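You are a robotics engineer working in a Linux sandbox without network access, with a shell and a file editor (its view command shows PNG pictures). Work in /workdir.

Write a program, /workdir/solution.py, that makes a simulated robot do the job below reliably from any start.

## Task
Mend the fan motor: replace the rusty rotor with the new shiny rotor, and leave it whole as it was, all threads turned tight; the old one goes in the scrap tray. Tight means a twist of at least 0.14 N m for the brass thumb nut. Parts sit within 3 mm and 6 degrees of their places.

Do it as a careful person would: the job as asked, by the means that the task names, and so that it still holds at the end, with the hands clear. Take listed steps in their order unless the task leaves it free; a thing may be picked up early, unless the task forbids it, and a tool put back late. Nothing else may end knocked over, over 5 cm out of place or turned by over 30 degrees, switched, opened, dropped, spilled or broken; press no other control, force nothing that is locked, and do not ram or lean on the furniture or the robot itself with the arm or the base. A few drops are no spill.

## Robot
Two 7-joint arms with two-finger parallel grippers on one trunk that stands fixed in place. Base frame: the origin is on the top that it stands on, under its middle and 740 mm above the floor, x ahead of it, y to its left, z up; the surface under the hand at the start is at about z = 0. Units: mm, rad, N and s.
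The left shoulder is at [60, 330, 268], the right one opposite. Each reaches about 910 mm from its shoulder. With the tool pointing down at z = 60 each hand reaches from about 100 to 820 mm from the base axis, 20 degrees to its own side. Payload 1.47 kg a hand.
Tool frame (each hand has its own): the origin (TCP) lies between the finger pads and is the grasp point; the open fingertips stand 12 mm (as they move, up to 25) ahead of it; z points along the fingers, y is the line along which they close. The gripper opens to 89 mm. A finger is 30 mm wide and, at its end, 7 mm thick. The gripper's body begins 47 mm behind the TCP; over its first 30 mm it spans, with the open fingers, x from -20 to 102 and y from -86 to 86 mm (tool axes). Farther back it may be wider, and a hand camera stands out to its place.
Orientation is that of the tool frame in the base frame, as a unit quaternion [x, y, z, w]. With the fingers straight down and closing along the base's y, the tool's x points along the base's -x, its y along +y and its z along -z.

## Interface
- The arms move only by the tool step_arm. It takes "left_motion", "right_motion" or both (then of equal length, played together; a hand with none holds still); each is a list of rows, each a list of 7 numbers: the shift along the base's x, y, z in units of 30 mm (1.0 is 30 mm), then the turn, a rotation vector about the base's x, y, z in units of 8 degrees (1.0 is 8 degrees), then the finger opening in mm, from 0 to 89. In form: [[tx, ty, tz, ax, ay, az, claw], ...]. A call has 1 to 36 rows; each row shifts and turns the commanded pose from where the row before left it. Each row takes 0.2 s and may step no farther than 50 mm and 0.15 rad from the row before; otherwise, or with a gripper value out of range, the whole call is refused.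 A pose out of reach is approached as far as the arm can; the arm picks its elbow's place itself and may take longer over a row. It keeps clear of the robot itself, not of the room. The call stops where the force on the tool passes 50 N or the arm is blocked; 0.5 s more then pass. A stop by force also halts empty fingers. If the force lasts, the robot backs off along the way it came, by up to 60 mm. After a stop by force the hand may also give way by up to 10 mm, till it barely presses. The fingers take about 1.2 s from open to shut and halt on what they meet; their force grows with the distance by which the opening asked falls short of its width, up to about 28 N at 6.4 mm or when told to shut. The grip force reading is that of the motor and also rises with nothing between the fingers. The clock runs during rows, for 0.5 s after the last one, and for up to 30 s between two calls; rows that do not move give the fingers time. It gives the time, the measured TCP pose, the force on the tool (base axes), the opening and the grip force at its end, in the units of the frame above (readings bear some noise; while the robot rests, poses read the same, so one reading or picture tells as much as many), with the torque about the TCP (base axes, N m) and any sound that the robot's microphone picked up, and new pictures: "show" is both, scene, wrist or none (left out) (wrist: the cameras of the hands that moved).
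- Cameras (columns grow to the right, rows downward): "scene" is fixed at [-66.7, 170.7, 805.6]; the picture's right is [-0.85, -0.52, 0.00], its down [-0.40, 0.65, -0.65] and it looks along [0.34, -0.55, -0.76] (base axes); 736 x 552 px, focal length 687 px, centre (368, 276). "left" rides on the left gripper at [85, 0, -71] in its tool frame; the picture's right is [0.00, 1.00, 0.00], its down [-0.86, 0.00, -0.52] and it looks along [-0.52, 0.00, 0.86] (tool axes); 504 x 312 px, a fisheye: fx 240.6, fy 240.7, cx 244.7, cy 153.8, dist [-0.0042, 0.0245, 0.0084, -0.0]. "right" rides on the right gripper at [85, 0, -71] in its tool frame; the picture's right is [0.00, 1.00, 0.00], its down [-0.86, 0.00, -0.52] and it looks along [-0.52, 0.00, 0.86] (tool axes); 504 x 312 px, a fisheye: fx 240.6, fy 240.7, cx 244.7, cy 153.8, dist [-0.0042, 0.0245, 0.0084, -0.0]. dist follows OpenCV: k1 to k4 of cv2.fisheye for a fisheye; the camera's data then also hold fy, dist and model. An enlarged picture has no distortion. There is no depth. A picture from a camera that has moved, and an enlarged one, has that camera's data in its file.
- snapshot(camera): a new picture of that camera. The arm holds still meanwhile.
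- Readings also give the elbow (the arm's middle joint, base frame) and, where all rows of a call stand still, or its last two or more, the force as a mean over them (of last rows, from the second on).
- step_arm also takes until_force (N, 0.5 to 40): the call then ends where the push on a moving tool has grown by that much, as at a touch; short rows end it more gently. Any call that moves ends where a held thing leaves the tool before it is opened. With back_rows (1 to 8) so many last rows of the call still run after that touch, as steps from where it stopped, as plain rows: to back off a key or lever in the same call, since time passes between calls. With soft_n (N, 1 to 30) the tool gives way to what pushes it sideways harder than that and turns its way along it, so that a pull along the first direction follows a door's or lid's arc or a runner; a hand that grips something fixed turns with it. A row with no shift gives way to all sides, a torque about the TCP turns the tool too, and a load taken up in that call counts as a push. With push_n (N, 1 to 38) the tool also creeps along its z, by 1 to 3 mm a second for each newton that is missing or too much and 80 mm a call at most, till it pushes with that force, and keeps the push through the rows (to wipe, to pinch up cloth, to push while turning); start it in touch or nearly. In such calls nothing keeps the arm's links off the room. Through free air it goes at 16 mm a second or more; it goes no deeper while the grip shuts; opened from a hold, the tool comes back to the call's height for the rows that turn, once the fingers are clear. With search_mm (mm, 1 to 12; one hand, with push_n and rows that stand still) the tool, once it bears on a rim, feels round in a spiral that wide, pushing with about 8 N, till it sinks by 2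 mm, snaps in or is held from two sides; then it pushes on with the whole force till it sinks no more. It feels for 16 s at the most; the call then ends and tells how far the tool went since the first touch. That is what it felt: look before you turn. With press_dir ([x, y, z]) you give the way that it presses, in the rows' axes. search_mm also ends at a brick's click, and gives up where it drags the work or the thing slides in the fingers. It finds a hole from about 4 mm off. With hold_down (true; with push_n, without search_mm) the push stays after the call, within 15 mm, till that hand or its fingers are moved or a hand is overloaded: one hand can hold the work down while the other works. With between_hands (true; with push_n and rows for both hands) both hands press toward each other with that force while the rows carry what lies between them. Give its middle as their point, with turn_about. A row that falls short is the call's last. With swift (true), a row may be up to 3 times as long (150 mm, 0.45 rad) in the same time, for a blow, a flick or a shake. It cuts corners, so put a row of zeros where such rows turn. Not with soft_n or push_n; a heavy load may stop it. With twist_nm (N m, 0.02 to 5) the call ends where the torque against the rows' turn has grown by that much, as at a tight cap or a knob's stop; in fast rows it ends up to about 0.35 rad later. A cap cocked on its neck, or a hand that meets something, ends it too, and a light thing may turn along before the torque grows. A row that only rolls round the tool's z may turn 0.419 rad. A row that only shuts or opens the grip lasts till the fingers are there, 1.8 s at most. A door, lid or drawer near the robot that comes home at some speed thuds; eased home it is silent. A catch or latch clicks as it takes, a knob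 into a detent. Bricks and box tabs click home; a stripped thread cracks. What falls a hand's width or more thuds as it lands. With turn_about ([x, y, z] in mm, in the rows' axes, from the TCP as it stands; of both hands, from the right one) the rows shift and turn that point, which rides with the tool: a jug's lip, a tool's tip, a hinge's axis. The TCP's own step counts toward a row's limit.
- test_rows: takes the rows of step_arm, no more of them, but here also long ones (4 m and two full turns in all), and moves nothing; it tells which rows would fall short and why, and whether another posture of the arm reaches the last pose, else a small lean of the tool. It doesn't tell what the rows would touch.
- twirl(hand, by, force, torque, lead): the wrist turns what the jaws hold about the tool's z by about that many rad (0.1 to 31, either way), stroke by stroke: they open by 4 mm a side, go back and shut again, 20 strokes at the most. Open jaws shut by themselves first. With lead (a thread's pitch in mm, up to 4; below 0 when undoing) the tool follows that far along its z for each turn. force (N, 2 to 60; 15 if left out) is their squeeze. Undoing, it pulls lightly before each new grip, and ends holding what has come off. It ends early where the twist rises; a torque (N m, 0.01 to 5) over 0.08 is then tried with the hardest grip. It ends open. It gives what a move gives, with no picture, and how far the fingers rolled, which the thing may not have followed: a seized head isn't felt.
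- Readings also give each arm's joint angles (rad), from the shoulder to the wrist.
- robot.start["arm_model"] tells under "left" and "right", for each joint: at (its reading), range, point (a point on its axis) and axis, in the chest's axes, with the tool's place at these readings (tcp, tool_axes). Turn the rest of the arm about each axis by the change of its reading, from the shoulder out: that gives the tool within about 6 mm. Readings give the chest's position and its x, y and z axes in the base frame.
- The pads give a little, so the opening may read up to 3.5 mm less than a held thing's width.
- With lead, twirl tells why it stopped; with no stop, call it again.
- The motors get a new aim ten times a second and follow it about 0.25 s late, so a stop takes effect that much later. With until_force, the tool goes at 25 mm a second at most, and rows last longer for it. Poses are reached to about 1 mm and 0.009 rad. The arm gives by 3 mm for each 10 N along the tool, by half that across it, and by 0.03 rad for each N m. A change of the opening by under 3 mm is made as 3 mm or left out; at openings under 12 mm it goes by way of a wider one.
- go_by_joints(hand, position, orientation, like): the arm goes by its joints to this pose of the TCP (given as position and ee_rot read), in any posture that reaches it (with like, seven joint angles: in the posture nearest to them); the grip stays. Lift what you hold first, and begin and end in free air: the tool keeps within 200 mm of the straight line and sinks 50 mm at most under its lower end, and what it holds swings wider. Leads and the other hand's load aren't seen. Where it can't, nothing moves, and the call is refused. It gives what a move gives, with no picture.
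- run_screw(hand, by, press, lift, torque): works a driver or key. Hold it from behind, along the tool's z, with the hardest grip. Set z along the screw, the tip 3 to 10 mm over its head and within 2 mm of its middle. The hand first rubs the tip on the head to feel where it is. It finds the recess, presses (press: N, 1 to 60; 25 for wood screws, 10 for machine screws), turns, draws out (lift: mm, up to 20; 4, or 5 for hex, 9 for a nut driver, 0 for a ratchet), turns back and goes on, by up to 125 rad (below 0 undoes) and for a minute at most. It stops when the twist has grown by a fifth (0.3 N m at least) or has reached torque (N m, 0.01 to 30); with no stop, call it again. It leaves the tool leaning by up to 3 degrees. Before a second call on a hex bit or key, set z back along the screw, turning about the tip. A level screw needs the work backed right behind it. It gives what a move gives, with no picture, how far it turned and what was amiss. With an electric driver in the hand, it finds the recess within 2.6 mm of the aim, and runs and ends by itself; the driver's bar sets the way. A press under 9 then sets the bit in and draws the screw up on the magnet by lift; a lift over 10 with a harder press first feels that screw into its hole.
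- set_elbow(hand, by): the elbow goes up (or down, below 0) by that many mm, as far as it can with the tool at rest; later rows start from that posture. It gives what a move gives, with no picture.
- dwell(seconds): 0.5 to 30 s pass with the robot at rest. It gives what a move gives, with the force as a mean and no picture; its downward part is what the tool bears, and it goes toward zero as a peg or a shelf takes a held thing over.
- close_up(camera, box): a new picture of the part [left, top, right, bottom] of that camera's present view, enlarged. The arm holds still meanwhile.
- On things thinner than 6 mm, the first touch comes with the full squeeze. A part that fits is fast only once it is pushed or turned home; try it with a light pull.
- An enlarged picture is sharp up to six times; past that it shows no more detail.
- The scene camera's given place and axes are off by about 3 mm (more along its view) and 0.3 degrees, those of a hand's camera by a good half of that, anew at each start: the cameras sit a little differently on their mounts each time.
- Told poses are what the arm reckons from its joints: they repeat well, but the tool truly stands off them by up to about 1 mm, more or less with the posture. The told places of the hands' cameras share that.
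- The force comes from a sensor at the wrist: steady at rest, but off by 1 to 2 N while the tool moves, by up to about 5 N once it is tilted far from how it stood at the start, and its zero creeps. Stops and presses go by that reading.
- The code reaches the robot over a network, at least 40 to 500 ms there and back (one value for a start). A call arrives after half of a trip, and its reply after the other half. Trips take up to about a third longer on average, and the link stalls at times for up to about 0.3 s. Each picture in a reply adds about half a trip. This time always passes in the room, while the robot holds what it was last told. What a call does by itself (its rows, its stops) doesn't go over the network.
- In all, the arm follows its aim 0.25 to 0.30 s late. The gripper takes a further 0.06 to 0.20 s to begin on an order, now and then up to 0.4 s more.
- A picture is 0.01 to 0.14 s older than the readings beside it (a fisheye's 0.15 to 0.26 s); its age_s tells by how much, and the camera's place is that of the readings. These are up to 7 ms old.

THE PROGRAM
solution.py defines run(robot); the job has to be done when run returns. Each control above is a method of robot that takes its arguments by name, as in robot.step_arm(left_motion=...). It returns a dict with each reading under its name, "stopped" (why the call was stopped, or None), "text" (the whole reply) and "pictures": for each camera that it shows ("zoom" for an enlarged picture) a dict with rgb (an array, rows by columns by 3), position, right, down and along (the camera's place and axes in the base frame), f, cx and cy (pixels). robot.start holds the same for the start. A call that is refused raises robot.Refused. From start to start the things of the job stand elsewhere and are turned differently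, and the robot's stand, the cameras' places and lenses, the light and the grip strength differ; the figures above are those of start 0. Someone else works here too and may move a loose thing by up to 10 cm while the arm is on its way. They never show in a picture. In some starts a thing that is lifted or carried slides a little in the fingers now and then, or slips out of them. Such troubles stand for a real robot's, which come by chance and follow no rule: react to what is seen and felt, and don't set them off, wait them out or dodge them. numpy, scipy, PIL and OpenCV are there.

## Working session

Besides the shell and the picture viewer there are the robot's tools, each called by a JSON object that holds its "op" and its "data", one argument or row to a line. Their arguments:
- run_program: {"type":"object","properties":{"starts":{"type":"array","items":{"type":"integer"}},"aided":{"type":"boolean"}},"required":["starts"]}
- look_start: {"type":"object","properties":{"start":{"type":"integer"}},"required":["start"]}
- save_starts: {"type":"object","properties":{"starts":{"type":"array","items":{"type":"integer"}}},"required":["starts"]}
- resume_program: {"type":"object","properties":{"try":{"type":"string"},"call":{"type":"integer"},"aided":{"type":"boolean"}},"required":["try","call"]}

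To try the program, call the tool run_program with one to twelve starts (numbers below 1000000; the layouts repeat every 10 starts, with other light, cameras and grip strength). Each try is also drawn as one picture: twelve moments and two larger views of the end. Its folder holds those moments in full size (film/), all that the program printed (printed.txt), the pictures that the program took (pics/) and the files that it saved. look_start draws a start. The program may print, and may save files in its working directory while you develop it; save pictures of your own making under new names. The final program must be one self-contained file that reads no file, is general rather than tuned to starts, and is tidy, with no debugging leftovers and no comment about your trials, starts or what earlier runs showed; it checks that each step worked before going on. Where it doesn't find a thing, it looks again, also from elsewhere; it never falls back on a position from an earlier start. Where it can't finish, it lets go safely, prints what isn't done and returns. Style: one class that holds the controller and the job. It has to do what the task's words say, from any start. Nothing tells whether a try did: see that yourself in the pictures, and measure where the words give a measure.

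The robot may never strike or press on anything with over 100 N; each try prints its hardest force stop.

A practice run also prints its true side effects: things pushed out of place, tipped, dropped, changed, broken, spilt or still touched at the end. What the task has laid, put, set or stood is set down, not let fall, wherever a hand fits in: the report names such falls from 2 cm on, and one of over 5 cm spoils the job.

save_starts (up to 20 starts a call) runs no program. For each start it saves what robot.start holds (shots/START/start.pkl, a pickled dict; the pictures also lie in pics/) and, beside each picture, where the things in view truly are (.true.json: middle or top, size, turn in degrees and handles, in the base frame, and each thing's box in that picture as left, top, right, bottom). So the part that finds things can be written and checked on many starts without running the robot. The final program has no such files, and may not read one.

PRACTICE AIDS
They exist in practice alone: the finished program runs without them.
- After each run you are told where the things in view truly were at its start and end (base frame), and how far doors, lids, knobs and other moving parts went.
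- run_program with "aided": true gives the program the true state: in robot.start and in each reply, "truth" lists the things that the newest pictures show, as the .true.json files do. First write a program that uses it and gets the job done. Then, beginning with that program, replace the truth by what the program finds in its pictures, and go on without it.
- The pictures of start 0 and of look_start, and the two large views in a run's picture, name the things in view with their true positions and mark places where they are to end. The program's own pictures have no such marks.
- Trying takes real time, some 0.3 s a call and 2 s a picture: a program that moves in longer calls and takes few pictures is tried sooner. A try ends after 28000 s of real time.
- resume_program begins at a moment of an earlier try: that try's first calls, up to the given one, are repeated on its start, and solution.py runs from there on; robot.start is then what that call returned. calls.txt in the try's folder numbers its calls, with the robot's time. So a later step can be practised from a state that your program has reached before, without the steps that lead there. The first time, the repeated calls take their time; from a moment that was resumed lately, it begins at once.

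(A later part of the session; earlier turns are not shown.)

```bash
cd /workdir && sed -n 1,520p src/main.py
```

```text
"""Mends the fan motor: swaps the rusty rotor for the shiny one and closes the motor again.

One hand does the work and finds every part with its own camera, by fitting edge models.
Lengths are in mm, headings in degrees; a part's frame has its origin under its middle.
"""
from contextlib import suppress
from functools import cache, partial
from itertools import product
from types import SimpleNamespace

import cv2
import numpy as np
from scipy.optimize import least_squares
from scipy.spatial import KDTree
from scipy.spatial.transform import Rotation

UP = np.array([0.0, 0.0, 1.0])


def turn(rotvec):
    return Rotation.from_rotvec(rotvec).as_matrix()


def rotvec_of(rot):
    return Rotation.from_matrix(rot).as_rotvec()


def yawed(degrees):
    return turn(UP * np.radians(degrees))


def yaw_of(rot):
    return np.degrees(np.arctan2(rot[1, 0], rot[0, 0]))


def wrap(degrees, period=360):
    return (degrees + period / 2) % period - period / 2


def pointing_down(heading, lean=0):
    """The tool's orientation with its fingers down and its camera toward the heading; a lean raises the camera."""
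    return yawed(heading) @ turn([0, -np.radians(lean), 0]) @ np.diag([1.0, -1.0, -1.0])


def angle_between(a, b):
    return np.degrees(np.linalg.norm(rotvec_of(a @ b.T)))


def lean_of(facing):
    return np.degrees(np.arcsin(facing[2, 0]))


def at_height(place, z):
    return np.array([place[0], place[1], z], float)


def apart(a, b):
    return np.linalg.norm(np.asarray(a)[..., :2] - np.asarray(b)[..., :2], axis=-1)


def outside(pose, half, places):
    """How far places lie outside a level rectangle; below 0 inside it."""
    return (np.abs(((places - pose[0]) @ pose[1])[..., :2]) - half).max(-1)


# ---------------------------------------------------------------------------------------------
# Edge models

def ring(radius, z, colour, wall=0.0, count=32, at=(0, 0)):
    """Edge points of a circle: x, y, z, outward normal, height of the wall below it, contrast."""
    angles = (np.arange(count) + 0.5) * 2 * np.pi / count
    return np.array([[at[0] + radius * c, at[1] + radius * s, z, c, s, wall, *colour]
                     for c, s in zip(np.cos(angles), np.sin(angles))])


def box(length, width, z, colour, wall=0.0, count=(12, 9), at=(0, 0), yaw=0):
    """Edge points of a rectangle, in the form that ring gives."""
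    along, across = ((np.arange(n) + 1) / (n + 1) - 0.5 for n in count)
    sides = [[t * length, sign * width / 2, 0, sign] for sign in (-1, 1) for t in along]
    sides += [[sign * length / 2, t * width, sign, 0] for sign in (-1, 1) for t in across]
    rot = yawed(yaw)[:2, :2]
    return np.array([[*rot @ np.add(side[:2], at), z, *rot @ side[2:], wall, *colour] for side in sides])


def shifted(shape, offset):
    return shape + np.r_[offset, np.zeros(6)]


def outline(part, tilt, yaw, line_of_sight):
    """Edge points of a round part at rest with its top tilted toward the yaw; the origin is under its thickest disc."""
    rot, middle = yawed(yaw) @ turn([0, np.radians(tilt), 0]), np.mean(part.discs[0][2:])

    def circle(radius, z):
        return ring(radius, z - middle, DARK)[:, :3] @ rot.T

    def rim(solids, colour, count):
        mask = np.zeros((1000, 1000), np.uint8)
        for points in solids:
            cast = points[:, :2] - points[:, 2:] * line_of_sight[:2] / line_of_sight[2]
            cv2.fillConvexPoly(mask, cv2.convexHull(np.int32(4 * cast + 500.5)), 1)
        line = (cv2.findContours(mask, cv2.RETR_EXTERNAL, cv2.CHAIN_APPROX_NONE)[0][0][:, 0] - 500) / 4
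        normals = (np.roll(line, -4, 0) - np.roll(line, 4, 0))[:, ::-1] * [-1, 1]
        return [[*line[k], height, *normals[k] / np.linalg.norm(normals[k]), 0, *colour]
                for k in np.arange(count) * len(line) // count]

    body = [np.vstack([circle(radius, foot), circle(radius, top)]) for _, radius, foot, top in part.discs]
    height, end_on = -np.vstack(body)[:, 2].min(), rot[:, 2] @ line_of_sight / np.linalg.norm(line_of_sight)
    shape = rim(body, part.colour, 48)
    if part.bore and abs(end_on) > 0.3:
        shape += rim([circle(part.bore, part.height * (end_on < 0))], DARK, 14)
    return np.array(shape)


# Contrasts: weights on the relative red, green and blue inside an edge against outside it.
DARK, PALE, WOOD = (-0.33, -0.33, -0.33), (-1, 0, 1.3), (1.5, -0.5, -1.5)
BLUE, BRASS, RED = (-1, 0, 1), (0, 1, -1), (1, -1, 0)
WHITE, RUST, STEEL = (-0.8, 0, 2.8), (0, 2, -2.6), (-3, 0, 3)
# Ceilings (weights and an offset) let steel stand out against the blue plate too, and rust against shade in the tray.
CEILINGS = {STEEL: (3, 0, -3, 1), RUST: (0, 2, 0, -9.1)}

STUD_OFFSET, SHAFT_TOP, ROTOR_CORE = 48, 165, 39
NUT_SEAT, COVER_SEAT, SPACER_SEAT, ROTOR_SEAT = 115, 90, 95, 40
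PLATE_TOP, REST_TOP, SOCKET_SEAT, TRAY_FLOOR, TRAY_RIM = 10.5, 10, 12, 4, 32
PLATE_HALF, REST_HALF, TRAY_HALF, SOCKET_OFFSET, LEAFLET_SLANT = (80, 60), 100, (90, 65), 55, 0.65

PLATE = box(159.4, 119.2, PLATE_TOP, BLUE, wall=10)
REST = box(2 * REST_HALF, 2 * REST_HALF, REST_TOP, WOOD, wall=10, count=(9, 9))
SOCKET = ring(4.5, 30, DARK, count=12)
TRAY = box(180, 130, 30, RED, count=(8, 6))
NUT = np.vstack([ring(10.75, 14.5, BRASS, wall=9), ring(2.8, 14.5, DARK, count=10)])
SLOTS = np.vstack([box(13.9, 5.9, 25.2, DARK, count=(3, 1), at=(24, 0), yaw=yaw) for yaw in range(30, 360, 60)])
EARS = np.vstack([ring(radius, 25, colour, count=10, at=(x, 0))
                  for x in (-STUD_OFFSET, STUD_OFFSET) for radius, colour in ((7.5, PALE), (3.4, DARK))])
COVER = np.vstack([SLOTS, EARS, ring(7.3, 42.3, BRASS, count=12)])
SPACER = np.vstack([ring(7.9, 16, PALE, wall=16, count=24), ring(4.7, 16, DARK, count=12)])
ROTOR = ring(21.8, 51.5, PALE, count=40)
RUSTY_ROTOR = ring(21.8, 51.5, RUST, wall=24, count=40)
WALL_SEAM = np.array([[x, 0, 0, 0, 1, 0, *DARK] for x in range(-240, 241, 20)])
LYING_ROTOR = box(32, 42, 26, BRASS, count=(5, 6))
MOTOR = np.vstack([PLATE, shifted(SLOTS, (0, 0, COVER_SEAT)),
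                   *(shifted(NUT, (x, 0, NUT_SEAT)) for x in (-STUD_OFFSET, STUD_OFFSET))])


# ---------------------------------------------------------------------------------------------
# Vision. A view is a picture with its camera; its mount is the measured error of the camera's
# told place and axes.

def make_view(picture, mount):
    return SimpleNamespace(cam=picture, mount=mount, rgb=picture['rgb'].astype(np.float32) + 12,
                           eye=np.array(picture['position'], float),
                           axes=np.array([picture[key] for key in ('right', 'down', 'along')], float))


def project(view, points, mount=None):
    cam, mount = view.cam, view.mount if mount is None else mount
    local = ((points - view.eye) @ view.axes.T - mount[:3]) @ turn(mount[3:])
    if cam.get('model') == 'fisheye':
        off = np.maximum(np.hypot(local[..., 0], local[..., 1]), 1e-6)
        angle = np.arctan2(off, local[..., 2])
        scale = angle * np.polyval([*cam['dist'][::-1], 1], angle ** 2) / off
    else:
        scale = 1 / np.maximum(local[..., 2], 1e-6)
    return local[..., :2] * (scale * cam['f'])[..., None] + [cam['cx'], cam['cy']]


def colours(view, points):
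    """The colours at a two-dimensional array of points, NaN outside the picture."""
    pixels = (project(view, points) - 0.5).astype(np.float32)
    return cv2.remap(view.rgb, pixels, None, cv2.INTER_LINEAR, borderValue=(np.nan,) * 3)


def level_grid(centre, half, step):
    axes = [c + step * np.arange(-h, h + 1) for c, h in zip(centre, half)]
    return np.stack(np.broadcast_arrays(axes[0][:, None], axes[1], centre[2]), -1)


def search(view, shape, centre, reach, step, yaws=(0,), ruled_out=None):
    """Finds the best match of an upright shape at the centre's height: place, turn and score."""
    pad = int(np.hypot(shape[:, 0], shape[:, 1]).max() / step) + 4
    half = (np.broadcast_to(reach, 2) / step).astype(int)
    grid, layers = level_grid(centre, half + pad, step), {}

    def window(array, offset):
        i, j = np.round(offset / step).astype(int) + pad
        return array[i:i + 2 * half[0] + 1, j:j + 2 * half[1] + 1]

    def contrast(point, normal, z, colour):
        key = (z, *colour)
        if key not in layers:
            logs = np.log(colours(view, grid + z * UP))
            layers[key] = logs @ np.float32(colour)
            if ceiling := CEILINGS.get(key[1:]):
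                layers[key] = np.minimum(layers[key], logs @ np.float32(ceiling[:3]) + ceiling[3])
        return window(layers[key], point - 1.3 * step * normal) - window(layers[key], point + 1.3 * step * normal)

    places, scores = window(grid, np.zeros(2)), []
    for yaw in yaws:
        rot, total = yawed(yaw)[:2, :2], 0
        for edge in shape:
            point, normal = rot @ edge[:2], rot @ edge[3:5]
            value = contrast(point, normal, edge[2], edge[6:])
            if edge[5]:
                facing = places[..., :2] @ normal < (view.eye[:2] - point) @ normal
                value = np.where(facing, contrast(point, normal, edge[2] - edge[5], edge[6:]), value)
            total = total + np.nan_to_num(np.clip(value / 0.3, -0.5, 1))
        scores.append(total / len(shape))
    scores = np.array(scores)
    if ruled_out:
        scores[:, ruled_out(places)] = -1
    k, i, j = np.unravel_index(np.argmax(scores), scores.shape)
    return places[i, j].copy(), yawed(yaws[k]), float(scores[k, i, j])


def best_of(matches):
    return max(matches, key=lambda match: match[2])


def edges(view, shape, place, rot, mount, reach):
    """Seeks each of a shape's edges within reach along its normal.

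    Gives the model points that found one, the pixels found, the vectors that turn a pixel error
    into millimetres across the edge, and the share of the model that lies in the picture.
    """
    view = SimpleNamespace(**{**vars(view), 'mount': mount})
    points, normals = shape[:, :3].copy(), np.c_[shape[:, 3:5], np.zeros(len(shape))]
    facing = np.sum(((view.eye - place) @ rot - points) * normals, 1) > 0
    points[:, 2] -= facing * shape[:, 5]
    world, outward = place + points @ rot.T, normals @ rot.T
    sideways, pixel = np.cross(rot[:, 2], outward), project(view, world)
    stretch = np.stack([project(view, world + way) - pixel for way in (outward, sideways)], -1)
    gauge = np.linalg.pinv(stretch)[:, 0]
    step = np.median(np.linalg.norm(gauge, axis=1)) / 2
    shifts = np.arange(-int(reach / step) - 8, int(reach / step) + 9) * step
    line = world[:, None] + shifts[:, None] * outward[:, None]
    profile = sum(colours(view, line + k * step * sideways[:, None]) for k in (-3, 0, 3))
    seen = np.isfinite(profile).all((1, 2))
    profile, shifts, each = np.nan_to_num(profile, nan=1), shifts[5:-5], np.arange(len(shape))
    inner, outer = (sum(profile[:, k:k + len(shifts)] for k in ks) for ks in (range(5), range(6, 11)))
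    value = np.sum(2 * (inner - outer) / (inner + outer) * shape[:, None, 6:], -1)
    peak = (value >= np.roll(value, 1, 1)) & (value > np.roll(value, -1, 1))
    best = np.argmax((peak * np.tanh(value / 0.4) / (1 + (shifts / reach) ** 2))[:, 3:-3], 1) + 3
    good = seen & peak[each, best] & (value[each, best] > 0.1)
    near = best[:, None] + np.arange(-3, 4)
    jump = (inner - outer)[each[:, None], near]
    weight = np.sum(jump * jump[:, 3:4], -1)
    weight = np.maximum(weight - 0.75 * weight.max(1, keepdims=True), 1e-9)
    shift = np.sum(weight * shifts[near], 1) / weight.sum(1)
    return points[good], project(view, world + shift[:, None] * outward)[good], gauge[good], seen.mean()


def fit(views, shape, place, rot, slack, reach, mount_slack=(0,) * 6):
    """Fits a shape's pose to its edges in the views.

    slack is how far the pose may be off, in mm and rad along the shape's own axes; mount_slack is
    the same for the camera. Gives the pose, the mount and the share of the edges that agree.
    """
    spread = np.r_[slack, mount_slack]
    free = spread > 0

    def unpack(values):
        change = np.zeros(len(spread))
        change[free] = values * spread[free]
        return place + rot @ change[:3], rot @ turn(change[3:6]), views[0].mount + change[6:]

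    def errors(values):
        now_place, now_rot, mount = unpack(values)
        return np.concatenate([np.sum((project(view, now_place + points @ now_rot.T, mount) - pixels) * gauge, 1)
                               for view, (points, pixels, gauge, _) in zip(views, found)])

    values = np.zeros(free.sum())
    distance = np.linalg.norm(place + rot @ shape[:, :3].mean(0) - views[0].eye)
    grain = max(0.15, 0.5 * distance / views[0].cam['f'])
    for width in (reach, reach / 2, reach / 4, 0):
        width = max(width, 4 * grain)
        found = [edges(view, shape, *unpack(values), width) for view in views]
        for _ in range(4):
            error = errors(values)
            slope = np.array([errors(values + 1e-3 * unit) - error for unit in np.eye(len(values))]) / 1e-3
            weighted = slope / (1 + (4 * error / width) ** 2) / grain ** 2
            values -= np.linalg.solve(weighted @ slope.T + np.eye(len(values)), weighted @ error + values)
    seen = max(sum(f[3] for f in found), 0.6 * len(views)) * len(shape)
    return (*unpack(values), np.sum(np.abs(errors(values)) < 3 * grain) / seen)


def clutter(views, centre, reach):
    """Points of the table around the centre that have the colour of wood in none of the views, and its two ends."""
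    step, bare = 6, False
    grid = level_grid(at_height(centre, 0), np.array(reach) // step, step)
    for view in views:
        red, green, blue = cv2.GaussianBlur(np.log(colours(view, grid)), (3, 3), 0.6).transpose(2, 0, 1)
        warmth, redness, light = (c - np.nanpercentile(c, 60) for c in (red - blue, red - green, red))
        wood = (warmth > -0.15) & (warmth < 0.8) & (redness < 0.45) & (light > -0.7)
        bare = bare | cv2.erode(wood.astype(np.uint8), np.ones((3, 3), np.uint8))
    bare[:, [0, -1]] = 0
    return grid[bare == 0]


# ---------------------------------------------------------------------------------------------
# The job

def make_part(name, shape, colour, discs, bore, tilts, grip, width, opening, entry):
    """A part's measures and state.

    discs (x, radius, foot, top) make up its body, the thickest first; tilts are those at which it can
    come to rest. grip is the TCP's height over its foot, entry the height over its seat at which it is
    clear of the motor. spot is the place kept free for it; a stray part may lie in any of its tilts.
    """
    return SimpleNamespace(
        name=name, shape=shape, colour=colour, discs=discs, bore=bore, tilts=tilts,
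        grip=grip, width=width, opening=opening, entry=entry,
        radius=max(abs(disc[0]) + disc[1] for disc in discs), height=max(disc[3] for disc in discs),
        place=None, rot=np.eye(3), tilt=0, seat=None, spot=None, in_motor=True, handled=False, stray=False)


@cache
def hand_points(opening):
    """Points on the outside of the hand, in the tool's frame."""
    plates = [(-15, 15, opening / 2 + 10, z) for z in (25, 10, -5)]
    plates += [(-20, 20, opening / 2 + 45, z) for z in (-18, -32, -47, -62)]
    plates += [(0, 102, 35, z) for z in (-47, -65, -85)] + [(-60, 60, 70, z) for z in range(-77, -300, -36)]
    return np.array([[x, y, z] for back, front, side, z in plates
                     for x in np.linspace(back, front, int((front - back) / 12) + 2)
                     for y in np.linspace(-side, side, int(side / 6) + 2)])


class FanMotorJob:
    TRAVEL_HEIGHT = 280
    ARM_RANGE = 135, 620            # how far from its shoulder the hand gets at that height
    HAND_RADIUS = 130               # with the camera and a margin
    FINGERS = 25.4                  # from the TCP to the tips of nearly shut fingers
    LOOK_HEIGHT = SHAFT_TOP + 32    # the fingertips just clear the shaft
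    TWISTS = sorted(range(-135, 136, 15), key=abs)
    LEANS = (0, -7), (-25, 5), (0, 7), (25, -6), (45, -8)   # each with the place of a stray part across the pads
    ROLL_ROW = 23.5                 # degrees in a row that only rolls
    PITCH = 1.0                     # of the studs' thread
    PRELOAD = 1.0                   # mm by which the hand leads a nut that it turns
    TIGHT = 0.14                    # N m

    def __init__(self, robot):
        self.robot, self.reply = robot, robot.start
        self.troubles = RuntimeError, InterruptedError, robot.Refused
        self.hand = self.aim = self.zero = self.held = self.hold = None
        self.claw, self.steady, self.mount, self.blocked = 89, True, np.zeros(6), []
        self.motor = self.rest = self.tray = self.wall = self.sockets = self.clutter = None
        nut, rotor = [(0, 10.75, 5, 14.5), (0, 6, 0, 5)], [(0, 22, 27, 51), (0, 19, 23, 55), (0, 4, 0, 125)]
        cover = [(0, 38, 0, 25), (0, 12, 25, 42), (-STUD_OFFSET, 8, 20, 25), (STUD_OFFSET, 8, 20, 25)]
        self.nuts = [make_part(f'{which} nut', NUT, BRASS, nut, 2.8, (0, 48, 90, 180), 28, 21.6, 32, 10)
                     for which in ('first', 'second')]
        self.cover = make_part('cover', COVER, PALE, cover, 0, (), 55, 23.5, 40, 56)
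        self.spacer = make_part('spacer', SPACER, WHITE, [(0, 8, 0, 16)], 4.7, (0, 90), 31.4, 15.4, 28, 70)
        self.old_rotor = make_part('rusty rotor', RUSTY_ROTOR, RUST, rotor, 0, (90, 80), 115, 7.8, 26, 56)
        self.new_rotor = make_part('shiny rotor', ROTOR, STEEL, rotor, 0, (90, 80), 115, 7.8, 26, 56)
        self.rotors = [self.new_rotor, self.old_rotor]
        self.parts = [*self.nuts, self.cover, self.spacer, *self.rotors]

    # ---- readings

    def use(self, hand):
        self.hand = hand
        self.aim = self.pose()

    def reading(self, name):
        return np.array(self.reply[f'{self.hand}_{name}'], float)

    def pose(self):
        return self.reading('position'), Rotation.from_quat(self.reading('ee_rot')).as_matrix()

    def shoulder(self, hand=None):
        return at_height(self.robot.start['arm_model'][hand or self.hand]['point'][0], 0)

    def outward(self, place):
        """The heading from the shoulder to the place: with it the wrist is in the middle of its range."""
        way = place - self.shoulder()
        return np.degrees(np.arctan2(way[1], way[0]))

    def twist(self):
        """How far the hand is rolled from the middle of the wrist's range."""
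        return wrap(yaw_of(self.aim[1]) - self.outward(self.aim[0]))

    def tare(self):
        self.zero = np.r_[self.reading('contact_force'), self.reading('ft_torque')]

    def load(self):
        """Force and torque on the hand since it was last tared."""
        return np.r_[self.reading('contact_force'), self.reading('ft_torque')] - self.zero

    def gripping(self, part):
        least, most = (min(part.width, 12), 2 * part.radius + 2.5) if part.stray else (part.width, part.width)
        return least - 2.5 < self.reading('opening') < most + 2.5

    def note(self, reply, aim=None):
        """Takes in the reply to a move; aim is the commanded pose, where it is not the measured one."""
        self.reply, self.steady = reply, False
        self.aim = aim or self.pose()
        if self.held and not self.gripping(self.held):
            raise InterruptedError(f'the {self.held.name} slipped out of the fingers')

    # ---- motion

    def row(self, shift=(0, 0, 0), rotvec=(0, 0, 0)):
        return [*map(float, np.divide(shift, 30)), *map(float, np.degrees(rotvec) / 8), self.claw]

    def claw_row(self, opening):
        self.claw = opening
        return self.row()

    def roll_rows(self, degrees):
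        count = int(abs(degrees) / self.ROLL_ROW) + 1
        return [self.row(rotvec=UP * np.radians(degrees) / count)] * count

    def play(self, rows, **guards):
        """Runs rows on the working hand; tells whether they were stopped."""
        for first in range(0, len(rows), 36):
            batch, (place, rot) = rows[first:first + 36], self.aim
            for row in np.array(batch):
                place, rot = place + 30 * row[:3], turn(np.radians(8 * row[3:6])) @ rot
            reply = self.robot.step_arm(**{f'{self.hand}_motion': batch}, **guards)
            diverted = reply['stopped'] or 'out of reach' in reply['text'] or 'push_n' in guards
            self.note(reply, None if diverted else (place, rot))
            if reply['stopped']:
                return True
        return False

    def move(self, place, rot=None, pace=45, **guards):
        """Goes straight to a pose; tells whether it was stopped."""
        shift, rotvec = place - self.aim[0], np.zeros(3) if rot is None else rotvec_of(rot @ self.aim[1].T)
        count = int(max(np.linalg.norm(shift) / pace, np.linalg.norm(rotvec) / 0.14)) + 1
        return self.play([self.row(shift / count, rotvec / count)] * count, **guards)

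    def reach(self, place, rot=None, pace=45):
        """Goes to a pose through free air, and makes sure that it is there."""
        if self.move(place, rot, pace) or np.linalg.norm(self.pose()[0] - place) > 4:
            raise RuntimeError('the hand cannot get to a place')

    def feel_down(self, height, force):
        """Goes down to this height at most; tells whether it touched something."""
        return self.move(at_height(self.aim[0], height), pace=4, until_force=force)

    def rise(self, height):
        if self.aim[0][2] < height - 2:
            self.move(at_height(self.aim[0], height), pace=35)

    def roll_to(self, heading):
        degrees = wrap(heading - self.outward(self.aim[0])) - self.twist()
        if abs(degrees) > 8:
            self.play(self.roll_rows(degrees))

    def in_reach(self, *poses):
        """Tells whether the arm can go through these poses from where it is."""
        rows, (here, facing) = [], self.aim
        for place, rot in poses:
            rows.append(self.row(place - here, rotvec_of(rot @ facing.T)))
            here, facing = place, rot
        return 'every row is in reach' in self.robot.test_rows(**{f'{self.hand}_motion': rows})['text']

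    def can_get_to(self, tcp, facing):
        """Tells whether the arm can swing over a pose, turn to it and come down to it."""
        ends = [(self.outward(place), apart(place, self.shoulder())) for place in (self.aim[0], self.nearest_to(tcp))]
        arc = [(self.shoulder() + yawed(outward) @ [radius, 0, self.TRAVEL_HEIGHT], pointing_down(outward))
               for outward, radius in np.linspace(*ends, 4)]
        turns = [(arc[-1][0], rot) for rot in (pointing_down(yaw_of(facing)), facing)]
        return abs(wrap(yaw_of(facing) - self.outward(tcp))) < 150 and self.in_reach(*arc, *turns, (tcp, facing))

    def posture(self, place, rot):
        """Joint angles for a pose, with the elbow in the upright plane through shoulder and tool."""
        model, chest = self.robot.start['arm_model'][self.hand], self.robot.start['chest position']

        def miss(angles):
            spin, shift = np.eye(3), np.array(chest, float)
            for axis, point, told, angle in zip(model['axis'], model['point'], model['at'], angles):
                joint = turn(np.multiply(axis, angle - told))
                spin, shift = spin @ joint, shift + spin @ (point - joint @ point)
            return np.r_[(spin @ model['tcp'] + shift - place) / 100,
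                         rotvec_of(spin @ np.transpose(model['tool_axes']) @ rot.T), 0.01 * angles[2]]

        low, high = np.transpose(model['range'])
        outward = self.outward(place)
        guess = [np.radians(outward), -0.3, 0, 2.2, 0, 1.3, np.radians(wrap(outward - yaw_of(rot)))]
        return least_squares(miss, np.clip(guess, low + 0.03, high - 0.03), bounds=(low + 0.02, high - 0.02)).x

    def nearest_to(self, place):
        """The place nearest to this one that arm and wall allow for a hand that is high up and points down."""
        if self.wall:
            place = place + self.wall[1][:, 1] * max(self.HAND_RADIUS - self.off_wall(place), 0)
        radius = apart(place, self.shoulder())
        return place + yawed(self.outward(place))[:, 0] * (np.clip(radius, *self.ARM_RANGE) - radius)

    def swing(self, place):
        """Goes by the joints to a place, or as near as it can, and ends with the camera outward."""
        place = self.nearest_to(place)
        rot = pointing_down(self.outward(place))
        try:
            self.note(self.robot.go_by_joints(
                hand=self.hand, position=place.tolist(), orientation=Rotation.from_matrix(rot).as_quat().tolist(),
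                like=self.posture(place, rot).tolist()))
        except self.robot.Refused:
            self.roll_to(self.outward(self.aim[0]))
            self.move(place, rot, pace=30)

    def route(self, start, end):
        """Places to swing through, so that the hand does not sweep out over what stands behind the work."""
        ends, shoulder = np.array([start, end]), self.shoulder()
        radius = max(apart(ends.mean(0), shoulder), 230)
        if apart(ends, shoulder).mean() < radius + 35:
            return [end]
        via = shoulder + radius * yawed(self.outward(ends.mean(0)))[:, 0]
        return self.route(start, via) + self.route(via, end)

    def travel(self, place, height=TRAVEL_HEIGHT):
        """Goes high over a place."""
        self.rise(min(height, self.TRAVEL_HEIGHT))
        for stop in self.route(self.aim[0], place) if height <= self.TRAVEL_HEIGHT else [place]:
            self.swing(at_height(stop, height))

    def park(self, hand, aside=0):
        """Puts a hand high up before its shoulder; an elbow that stands far out is drawn in first."""
        self.use(hand)
        if abs(self.reading('elbow')[1]) > abs(self.shoulder()[1]) + 70:
            self.note(self.robot.set_elbow(hand=hand, by=120))
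        self.travel(self.shoulder() + [300, aside, 0], 420)
```

```bash
cd /workdir && sed -n 520,960p src/main.py
```

```text
        self.travel(self.shoulder() + [300, aside, 0], 420)

    # ---- looking

    def come_to_rest(self):
        """Pictures are older than the readings, so they are true only once the arm has stood a while."""
        if not self.steady:
            self.note(self.robot.dwell(seconds=0.5), self.aim)
            self.steady = True

    def snapshot(self):
        self.come_to_rest()
        return make_view(self.robot.snapshot(camera=self.hand)['pictures'][self.hand], self.mount)

    def look(self, point, size):
        """An enlarged picture of a region of this size about the point."""
        self.come_to_rest()
        start, (here, facing) = self.robot.start, self.pose()
        start_rot = Rotation.from_quat(start[f'{self.hand}_ee_rot']).as_matrix()
        point = start[f'{self.hand}_position'] + start_rot @ facing.T @ (point - here)
        view = make_view(start['pictures'][self.hand], self.mount)
        limit = np.array(view.rgb.shape[1::-1])
        half = np.clip(size / 2 * view.cam['f'] / np.linalg.norm(point - view.eye), 42, limit[1] / 2)
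        middle = np.clip(project(view, point), half, limit - half)
        corners = [int(round(c)) for c in (*(middle - half), *(middle + half))]
        return make_view(self.robot.close_up(camera=self.hand, box=corners)['pictures']['zoom'], self.mount)

    def find_flat(self, view, shape, centre, reach, period, least):
        """The pose of a large thing on the table, or None."""
        place, rot, score = search(view, shape, at_height(centre, 0), reach, 4, np.arange(0, period, 4))
        return fit([view], shape, place, rot, (8, 8, 0, 0, 0, 0.1), 8)[:2] if score > least else None

    def follow(self, name, shape, pose, size, period, least):
        """Goes over a large thing and measures its pose anew, wherever nearby it has got to."""
        place, rot = pose
        for aside in ((0, 0, 0), (0, 0, 0), (40, 60, 0), (0, 0, 0), (40, -60, 0), (0, 0, 0)):
            self.travel(place + aside)
            if not any(aside):
                found = fit([self.look(place, size)], shape, place, rot, (4, 4, 0, 0, 0, 0.05), 6)
                if found[3] > least and apart(found[0], place) < 8:
                    return found[:2]
                least = max(least - 0.08, 0.45)
            found = self.find_flat(self.snapshot(), shape, place, 150, period, 0.55)
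            if found:
                place, rot = found[0], yawed(yaw_of(rot) + wrap(yaw_of(found[1]) - yaw_of(rot), period))
        raise RuntimeError(f'the {name} is not to be seen')

    def visit_motor(self):
        self.motor = self.follow('motor', PLATE, self.motor, 210, 180, 0.55)

    def visit_rest(self):
        before, self.rest = self.rest, self.follow('parts rest', REST, self.rest, 300, 90, 0.55)
        for part in self.loose_parts():
            if outside(before, REST_HALF, part.place) < 0:
                part.place = self.rest[0] + self.rest[1] @ before[1].T @ (part.place - before[0])

    def visit_tray(self):
        self.tray = self.follow('scrap tray', TRAY, self.tray, 260, 180, 0.7)

    def seat_of(self, part):
        """Where the part belongs in the motor as it now stands."""
        return self.motor[0] + self.motor[1] @ part.seat[0], self.motor[1] @ part.seat[1]

    def remember_seat(self, part):
        if not part.handled:
            part.seat = self.motor[1].T @ (part.place - self.motor[0]), self.motor[1].T @ part.rot

    def survey(self):
        """Finds motor, rest, tray and wall from both hands, and gives the job to the hand nearer the motor."""
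        views = {}
        for hand in ('left', 'right'):
            self.park(hand)
        for hand in ('left', 'right'):
            self.use(hand)
            views[hand] = self.snapshot()
        place = best_of(search(view, PLATE, np.array([240.0, 0, 0]), (160, 600), 4, np.arange(0, 180, 4))
                        for view in views.values())[0]
        working, idle = sorted(views, key=lambda hand: apart(self.shoulder(hand), place))
        self.use(working)
        view = views[working]
        for aside in (0, 100, 200, None):
            middle = at_height((240, place[1]), 0)
            self.motor = self.motor or self.find_flat(view, PLATE, middle, (160, 450), 180, 0.55)
            self.rest = self.rest or self.find_flat(view, REST, middle, (160, 450), 90, 0.7)
            self.tray = self.tray or self.find_flat(view, TRAY, middle, (160, 450), 180, 0.7)
            if self.motor and self.rest and self.tray:
                break
            if aside is None:
                raise RuntimeError('motor, parts rest and tray are not all to be seen')
            self.travel(self.shoulder() * [1, 1 - aside / 330, 0] + [260, 0, 0], 450)
            view = self.snapshot()
        self.travel(self.shoulder() + [420, 0, 0], 420)
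        self.clutter = KDTree(clutter([*views.values(), self.snapshot()], (320, self.motor[0][1]), (340, 760)))
        beyond = at_height((300, self.tray[0][1] - 400), 0)
        self.wall = search(views['right'], WALL_SEAM, beyond, (0, 250), 4, np.arange(-12, 12, 0.5))[:2]
        side = np.sign(self.shoulder(idle)[1])
        if side * self.rest[0][1] > 40:
            self.park(idle, self.rest[0][1])
        self.use(working)

    def calibrate(self):
        """Measures the camera's mount and the motor together, from three headings."""
        for _ in range(3):
            place, rot = self.motor
            self.travel(place, 230)
            views = []
            for twist in (0, -75, 75):
                self.roll_to(self.outward(place) + twist)
                views.append(self.look(at_height(place, 70), 210))
            near = yaw_of(rot) + np.arange(-12, 13, 2)
            guesses = [search(view, MOTOR, place, 25, 1.5, near) for view in views]
            place, rot = np.mean([guess[0] for guess in guesses], 0), guesses[0][1]
            place, rot, mount, share = fit(views, MOTOR, place, rot, (3, 3, 0, 0, 0, 0.05), 4,
                                           (2, 2, 2.5, 0.005, 0.005, 0.005))
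            if share > 0.6:
                break
            self.visit_motor()
        else:
            raise RuntimeError('the motor is not recognised')
        self.motor, self.mount = (place, rot), mount
        for nut, x in zip(self.nuts, (STUD_OFFSET, -STUD_OFFSET)):
            nut.seat = np.array([x, 0, NUT_SEAT]), np.eye(3)
        for part, z in ((self.cover, COVER_SEAT), (self.spacer, SPACER_SEAT)):
            part.seat = z * UP, np.eye(3)

    def study_rest(self):
        """Finds the shiny rotor and the two sockets, which stand in corners of the rest."""
        for twist in (0, 60, -60):
            self.visit_rest()
            place, rot = self.rest
            self.roll_to(self.outward(place) + twist)
            view = self.look(at_height(place, 40), 260)
            corners = [place + rot @ [x, y, 0] for x in (-SOCKET_OFFSET, SOCKET_OFFSET)
                       for y in (-SOCKET_OFFSET, SOCKET_OFFSET)]
            full = best_of(search(view, ROTOR, corner + SOCKET_SEAT * UP, 8, 1.5) for corner in corners)
            empty = best_of(search(view, SOCKET, corner, 6, 1) for corner in corners if apart(corner, full[0]) > 20)
            if full[2] > 0.5:
                self.new_rotor.place, self.new_rotor.in_motor = full[0], False
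                self.sockets = [rot.T @ (at_height(found[0], SOCKET_SEAT) - place) for found in (full, empty)]
                return
        raise RuntimeError('the shiny rotor is not to be seen')

    def plan_spots(self):
        """Keeps a spot free for each part that comes off, clear of other things and of the table behind them."""
        seen = self.clutter.data
        seen = seen[(apart(seen, self.motor[0]) > 120) & (outside(self.tray, TRAY_HALF, seen) > 35)
                    & (outside(self.rest, REST_HALF, seen) > 15)]
        self.clutter = KDTree(np.vstack([seen, *(seen[seen[:, 0] > 340] + [behind, 0, 0] for behind in (48, 96))]))
        self.visit_tray()
        for part in (self.cover, self.spacer, *self.nuts):
            self.choose_spot(part)

    # ---- room for the parts and the hand

    def loose_parts(self, besides=None):
        return [part for part in self.parts if not (part.in_motor or part is besides or part is self.held)]

    def loose_discs(self, besides):
        """The loose parts as upright cylinders: place, radius, top."""
        return [(part.place + x * part.rot[:, 0], radius, part.place[2] + top) for part in self.loose_parts(besides)
                for x, radius, _, top in (part.discs[:1] if part.tilt else part.discs)]

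    def motor_top(self):
        return at_height(self.motor[0], NUT_SEAT if self.cover.in_motor else COVER_SEAT + 1)

    def socket_places(self):
        return [self.rest[0] + self.rest[1] @ socket for socket in self.sockets]

    def floor_at(self, places):
        floors = [((socket, self.rest[1]), 5, SOCKET_SEAT) for socket in self.socket_places()]
        floors += [(self.rest, REST_HALF, REST_TOP), (self.motor, PLATE_HALF, PLATE_TOP),
                   (self.tray, TRAY_HALF, TRAY_FLOOR)]
        return np.max([top * (outside(pose, half, places) < 0) for pose, half, top in floors], 0)

    def off_wall(self, places):
        return (places - self.wall[0]) @ self.wall[1][:, 1]

    def off_clutter(self, places):
        return self.clutter.query(places * [1, 1, 0])[0]

    def leeway(self, places):
        """How far places on the table lie inside the area where the hand works freely."""
        own, other = apart(places, self.shoulder()), apart(places, self.shoulder() * [1, -1, 1])
        return np.min([np.maximum(own - 215, -60), self.ARM_RANGE[1] - own, other - 245, apart(places, (0, 0)) - 115,
                       places[..., 0] - 70, 500 - places[..., 0], self.off_wall(places) - self.HAND_RADIUS], 0)

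    def obstacles(self, part):
        """What the part has to keep clear of, as upright cylinders: x, y, radius, top."""
        motor, rot = self.motor
        things = [(motor, 40, self.motor_top()[2] - 3), ((25, 0), 55, 400)]
        things += [(motor, 8, SHAFT_TOP) for rotor in self.rotors if rotor.in_motor]
        things += [(motor + x * rot[:, 0], 11, NUT_SEAT + 15) for x in (-STUD_OFFSET, STUD_OFFSET)]
        things += [(self.shoulder(hand), 70, 400) for hand in ('left', 'right')]
        things += [(socket, 14, 30) for socket in self.socket_places()]
        things += [(self.wall[0] - 5000 * self.wall[1][:, 1], 5030, 900), *self.loose_discs(part)]
        if part.in_motor or part is self.held and not part.stray:
            things += [(other.spot, other.radius, other.spot[2] + other.discs[0][3]) for other in self.parts
                       if other is not part and other.spot is not None and not other.handled]
        return np.array([[place[0], place[1], radius, top] for place, radius, top in things])

    def hidden(self, part, eye, places):
        """Tells at which of these places something that stands around would hide the part from the eye."""
        things, places = self.obstacles(part), places[..., None, :] + 5 * UP
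        ray = eye - places
        nearest = np.sum((things[:, :2] - places[..., :2]) * ray[..., :2], -1) / (apart(eye, places) ** 2 + 1)
        over = np.minimum((things[:, 3] - places[..., 2]) / ray[..., 2], 1)
        gaps = apart(places + np.clip(nearest, 0, over)[..., None] * ray, things) - things[:, 2]
        return np.any((over > 0) & (gaps < 2), -1)

    def room_round(self, part, points):
        """The least level gap between these points and whatever, other than the part, reaches up to them."""
        things = self.obstacles(part)
        tops = np.r_[things[:, 3] + 3, PLATE_TOP, REST_TOP, TRAY_RIM + 3]
        gaps = np.c_[apart(points[:, None], things) - things[:, 2], outside(self.motor, PLATE_HALF, points),
                     outside(self.rest, REST_HALF, points), np.abs(outside(self.tray, TRAY_HALF, points) + 2) - 4]
        strange = self.off_clutter(points - np.outer(points[:, 2], (LEAFLET_SLANT, 0, 0)))
        return np.min(gaps[points[:, 2:] < tops], initial=strange.min() - 20 * np.mean(strange < 5) ** 0.5)

    def best_grip(self, part, grips, wanted, least):
        """Of the untried grips (place, turn, opening) in reach, the first with the wanted room, or the roomiest."""
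        grips = [grip for grip in grips if not any(
            apart(grip[0], tcp) < 8 and angle_between(grip[1], facing) < 20 for tcp, facing in self.blocked)]
        rooms = np.minimum([self.room_round(part, tcp + hand_points(opening) @ facing.T)
                            for tcp, facing, opening in grips], wanted)
        return next((grips[k] for k in np.argsort(-rooms, kind='stable')
                     if rooms[k] > least and self.can_get_to(*grips[k][:2])), None)

    def upright_grip(self, part, place, least):
        """A grip from straight above at the part as it would stand at this place, or None."""
        facings = [pointing_down(self.outward(place) + twist) for twist in self.TWISTS]
        return self.best_grip(part, [(place + part.grip * UP, facing, part.opening) for facing in facings], 14, least)

    def free_spots(self, part):
        """Places on the rest or the table that have room all round and are well in reach, best first."""
        grid = level_grid((280, round(self.motor[0][1], -1), 0), (20, 70), 10).reshape(-1, 3)
        grid = grid[(apart(grid, self.rest[0]) < 430) | (apart(grid, self.tray[0]) < 260)]
        edge, leeway = outside(self.rest, REST_HALF, grid), self.leeway(grid)
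        radius = max(part.radius, part.height / 2 - 15 if part.tilt else 0)
        room = np.min([outside(self.motor, PLATE_HALF, grid), outside(self.tray, TRAY_HALF, grid),
                       np.where(edge < 0, 10 - edge + radius - part.discs[0][1], edge),
                       self.off_clutter(grid) + radius - 60,
                       *(apart(grid, thing) - thing[2] for thing in self.obstacles(part))], 0) - radius
        shows_well = (edge < 0) & (part.shape is not NUT)
        merit = np.minimum(leeway, 80) + np.minimum(room, 40) + 40 * shows_well - 0.1 * apart(grid, self.rest[0])
        if part.spot is not None:
            merit += 200 * (apart(grid, part.spot) < 5)
        grid[:, 2] = self.floor_at(grid)
        usable = (leeway > 5) & (room > 20) & (grid[:, 0] > 120 * part.stray)
        return grid[usable][np.argsort(-merit[usable])]

    def choose_spot(self, part):
        """Settles where the part is to wait, and gives the grip at it there."""
        for place in self.free_spots(part)[::4]:
            if grip := self.upright_grip(part, place, 12):
                part.spot = place
                return grip
        raise RuntimeError(f'there is no room to put the {part.name} down')

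    # ---- handling

    def sight(self, part, reach):
        """Measures the part's pose from near by; tells whether it is there."""
        view = self.look(part.place + part.shape[:, 2].mean() * UP, 2 * part.radius + 2 * reach + 20)
        is_cover = part is self.cover
        yaws = yaw_of(part.rot) + (np.arange(-90, 90, 3) if is_cover else np.zeros(1))
        place, rot, score = search(view, part.shape, part.place, reach, 0.8, yaws)
        place, rot, _, share = fit([view], part.shape, place, rot, (2, 2, 0, 0, 0, 0.05 * is_cover), 2)
        if score < (0.7 if part in self.rotors else 0.4) or share < 0.35 or score + share < 0.95:
            return False
        part.place, part.rot = place, rot
        return True

    def sight_stray(self, part, reach, least):
        """Seeks the part in each of its tilts; tells whether it is there. The motor can pass for a pale part."""
        size, outward = max(part.height, 2 * part.radius), self.outward(part.place)
        view = self.look(part.place + part.radius * UP, 1.5 * size + 2 * reach + 20)
        ray, hidden = part.place - view.eye, partial(self.hidden, part, view.eye)
        ways = [(tilt, outward + twist) for tilt in part.tilts
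                for twist in np.arange(0, 360, min(400 / size, 10) if tilt % 180 else 360)]
        place, _, score, tilt, yaw = best_of(
            (*search(view, outline(part, *way, ray), part.place, reach, 0.35 + size / 80, ruled_out=hidden), *way)
            for way in ways)
        if score < least + 0.14 * (part.colour in (WHITE, STEEL) and apart(place, self.motor[0]) < 60):
            return False
        floor = self.floor_at(place) if place[2] < TRAY_RIM else place[2]
        part.place = at_height(place + ray * (floor - place[2]) / ray[2], floor)
        part.rot, part.tilt, part.stray = yawed(yaw), tilt, True
        return True

    def candidates(self, part):
        """Yields the places that may hold a loose part: where it was last, then what a look round shows."""
        def ruled_out(places):
            return np.any([self.leeway(places) < -85, self.off_clutter(places) < 6, self.hidden(part, view.eye, places),
                           *(apart(places, place) < 15 for place in tried)], 0)

        yield part.place
        self.visit_rest()
        yield part.place
        last, tried = at_height(part.place, 5), []
        if part is self.cover:
            shape, step, yaws = COVER, 1.5, yaw_of(part.rot) + np.arange(-90, 90, 4)
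        elif part in self.rotors:
            shape, step, yaws = outline(part, 90, 0, UP), 2.5, range(0, 360, 4)
        else:
            shape, step, yaws = ring(0.9 * part.radius + 1, part.radius, part.colour), part.radius / 4, (0,)
        around = np.array([(x, self.motor[0][1] + y, 5) for y in range(-600, 601, 150) for x in (170, 320)])
        around = around[(self.leeway(around) > -75) & (self.off_clutter(around) > 25)]
        perches = [self.motor_top()] if part.tilts else []
        for lookout in (last, *perches, *sorted(around, key=partial(apart, last))):
            self.travel(lookout)
            view, on_motor = self.look(lookout, 400), lookout[2] > TRAY_RIM
            for _ in range(3):
                place, part.rot, score = search(view, shape, lookout, 36 if on_motor else 150, step, yaws, ruled_out)
                if score < (0.55 if part is self.spacer else 0.42):
                    break
                yield place if on_motor else at_height(place, self.floor_at(place))
                tried.append(place)

    def locate(self, part):
        """Brings the hand over a loose part, wherever it has got to; tells whether it was found."""
        for place in self.candidates(part):
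            part.place, part.tilt = place, 0
            self.travel(place)
            if not part.stray and self.sight(part, 12) or part.tilts and self.sight_stray(part, 22, 0.68):
                return True
        return False

    def close_on(self, part, grip=None):
        """Lowers the open fingers round the part and shuts them; tells whether they hold it."""
        tcp, facing, opening = grip or (part.place + part.grip * UP, pointing_down(yaw_of(self.aim[1])), part.opening)
        self.claw = opening
        self.reach(at_height(tcp, self.aim[0][2]), facing)
        if self.move(tcp, until_force=4) and not (grip and self.aim[0][2] < tcp[2] + 1.3 * part.radius):
            self.blocked.append((tcp, facing))
            return False
        self.play([self.claw_row(0), self.row()])
        if not self.gripping(part):
            self.play([self.claw_row(opening)])
            self.blocked.append((tcp, facing))
            return False
        here, facing = self.pose()
        self.held, self.hold = part, (facing.T @ (part.place - here) * [1, 0, 1], facing.T @ part.rot)
        part.handled = True
        return True

    def release(self):
        part, self.held = self.held, None
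        here, facing = self.pose()
        part.place, part.rot = here + facing @ self.hold[0], yawed(yaw_of(facing @ self.hold[1]))
        self.play([self.claw_row(float(self.reading('opening')) + part.opening - part.width), self.row()])

    def lift(self, distance):
        """Draws the held part straight up, and fails if it sticks."""
        part, height = self.held, self.aim[0][2] + distance
        for _ in range(3):
            if not self.move(at_height(self.aim[0], height), until_force=9):
                return
        self.release()
        raise RuntimeError(f'the {part.name} sticks')

    def feel_shaft(self):
        """How far over its seat the rotor in the motor stands, by a touch with shut fingers; None if there is none."""
        seated, self.claw = at_height(self.seat_of(self.cover)[0], SHAFT_TOP + self.FINGERS), self.new_rotor.opening
        self.reach(seated + 30 * UP)
        self.play([self.claw_row(0)])
        touched, height = self.feel_down(seated[2] - 8, 3), self.aim[0][2] - seated[2]
        self.reach(seated + 30 * UP)
        return height if touched else None

    def take_from_motor(self, part):
        """Draws a part off the motor's axis, if it is there; one that fell back may stand higher than its seat."""
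        raised = 0
        for attempt in range(3):
            self.visit_motor()
            if part.handled and part in self.rotors and (raised := self.feel_shaft()) is None:
                return
            part.place, part.rot = self.seat_of(part)
            part.place[2] += raised
            self.claw = part.opening
            self.reach(at_height(part.place, self.LOOK_HEIGHT + raised))
            if part not in self.rotors and not self.sight(part, 4) and not attempt:
                continue
            self.remember_seat(part)
            if self.close_on(part):
                return self.lift(part.entry + 5)
            if part.handled:
                raised += self.aim[0][2] - part.place[2] - part.grip + 3

    def try_to_take(self, part):
        """Takes a part that has been located; one that has toppled or is hemmed in is only set right."""
        if part.stray and part in self.rotors:
            return self.rescue_rotor(part)
        part.tilt %= 180    # which way up it stands shows only from near by
        if grip := self.upright_grip(part, part.place, 0 if part.bore else -22):
            tcp, facing, self.claw = grip
            self.roll_to(yaw_of(facing))
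            self.reach(at_height(tcp, self.LOOK_HEIGHT), facing)
            if self.move(part.place + (part.height + 40 + 15 * part.stray) * UP, until_force=5):
                return self.blocked.append((tcp, facing))
            if part.stray and self.sight_stray(part, 6, 0.6):
                part.stray = part.tilt > 0 or part.place[2] not in (0, REST_TOP)
        if part.stray or part.bore and not grip:
            self.rescue(part)
        elif grip and self.sight(part, 5) and self.close_on(part):
            self.lift(25)

    def make_room(self, part, place):
        """Finds the other loose parts round a place anew; a free hand takes away a larger one that is in the way."""
        for other in self.loose_parts(part):
            if other not in self.rotors and apart(other.place, place) < 200 and self.locate(other):
                if not self.held and other.radius > part.radius and apart(other.place, place) < other.radius + 15:
                    self.take_off(other)

    def pick_up(self, part):
        """Takes a part from the rest or the table."""
        for _ in range(14):
            if not self.locate(part):
                raise RuntimeError(f'the {part.name} is not to be seen')
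            hindrances = len(self.blocked)
            self.try_to_take(part)
            if self.held:
                return
            if len(self.blocked) > hindrances:
                self.make_room(part, part.place)
        raise RuntimeError(f'the {part.name} cannot be picked up')

    def take_out(self, part):
        """Gets the part into the hand if it is in the motor."""
        if part.in_motor:
            (self.unscrew if part.shape is NUT else self.take_from_motor)(part)
            part.in_motor, part.place = False, at_height(part.place, PLATE_TOP)
            part.stray = part.bore > 0 and not self.held

    def put_aside(self, part):
        """Sets the held part down: a rotor in a socket, any other on a free spot."""
        for _ in range(3):
            if part in self.rotors or outside(self.rest, REST_HALF, part.spot) < part.radius + 110:
                self.visit_rest()
            if part in self.rotors:
                socket = self.socket_places()[self.rotors.index(part)]
                if self.insert(part, socket, (-8, 15)):
```

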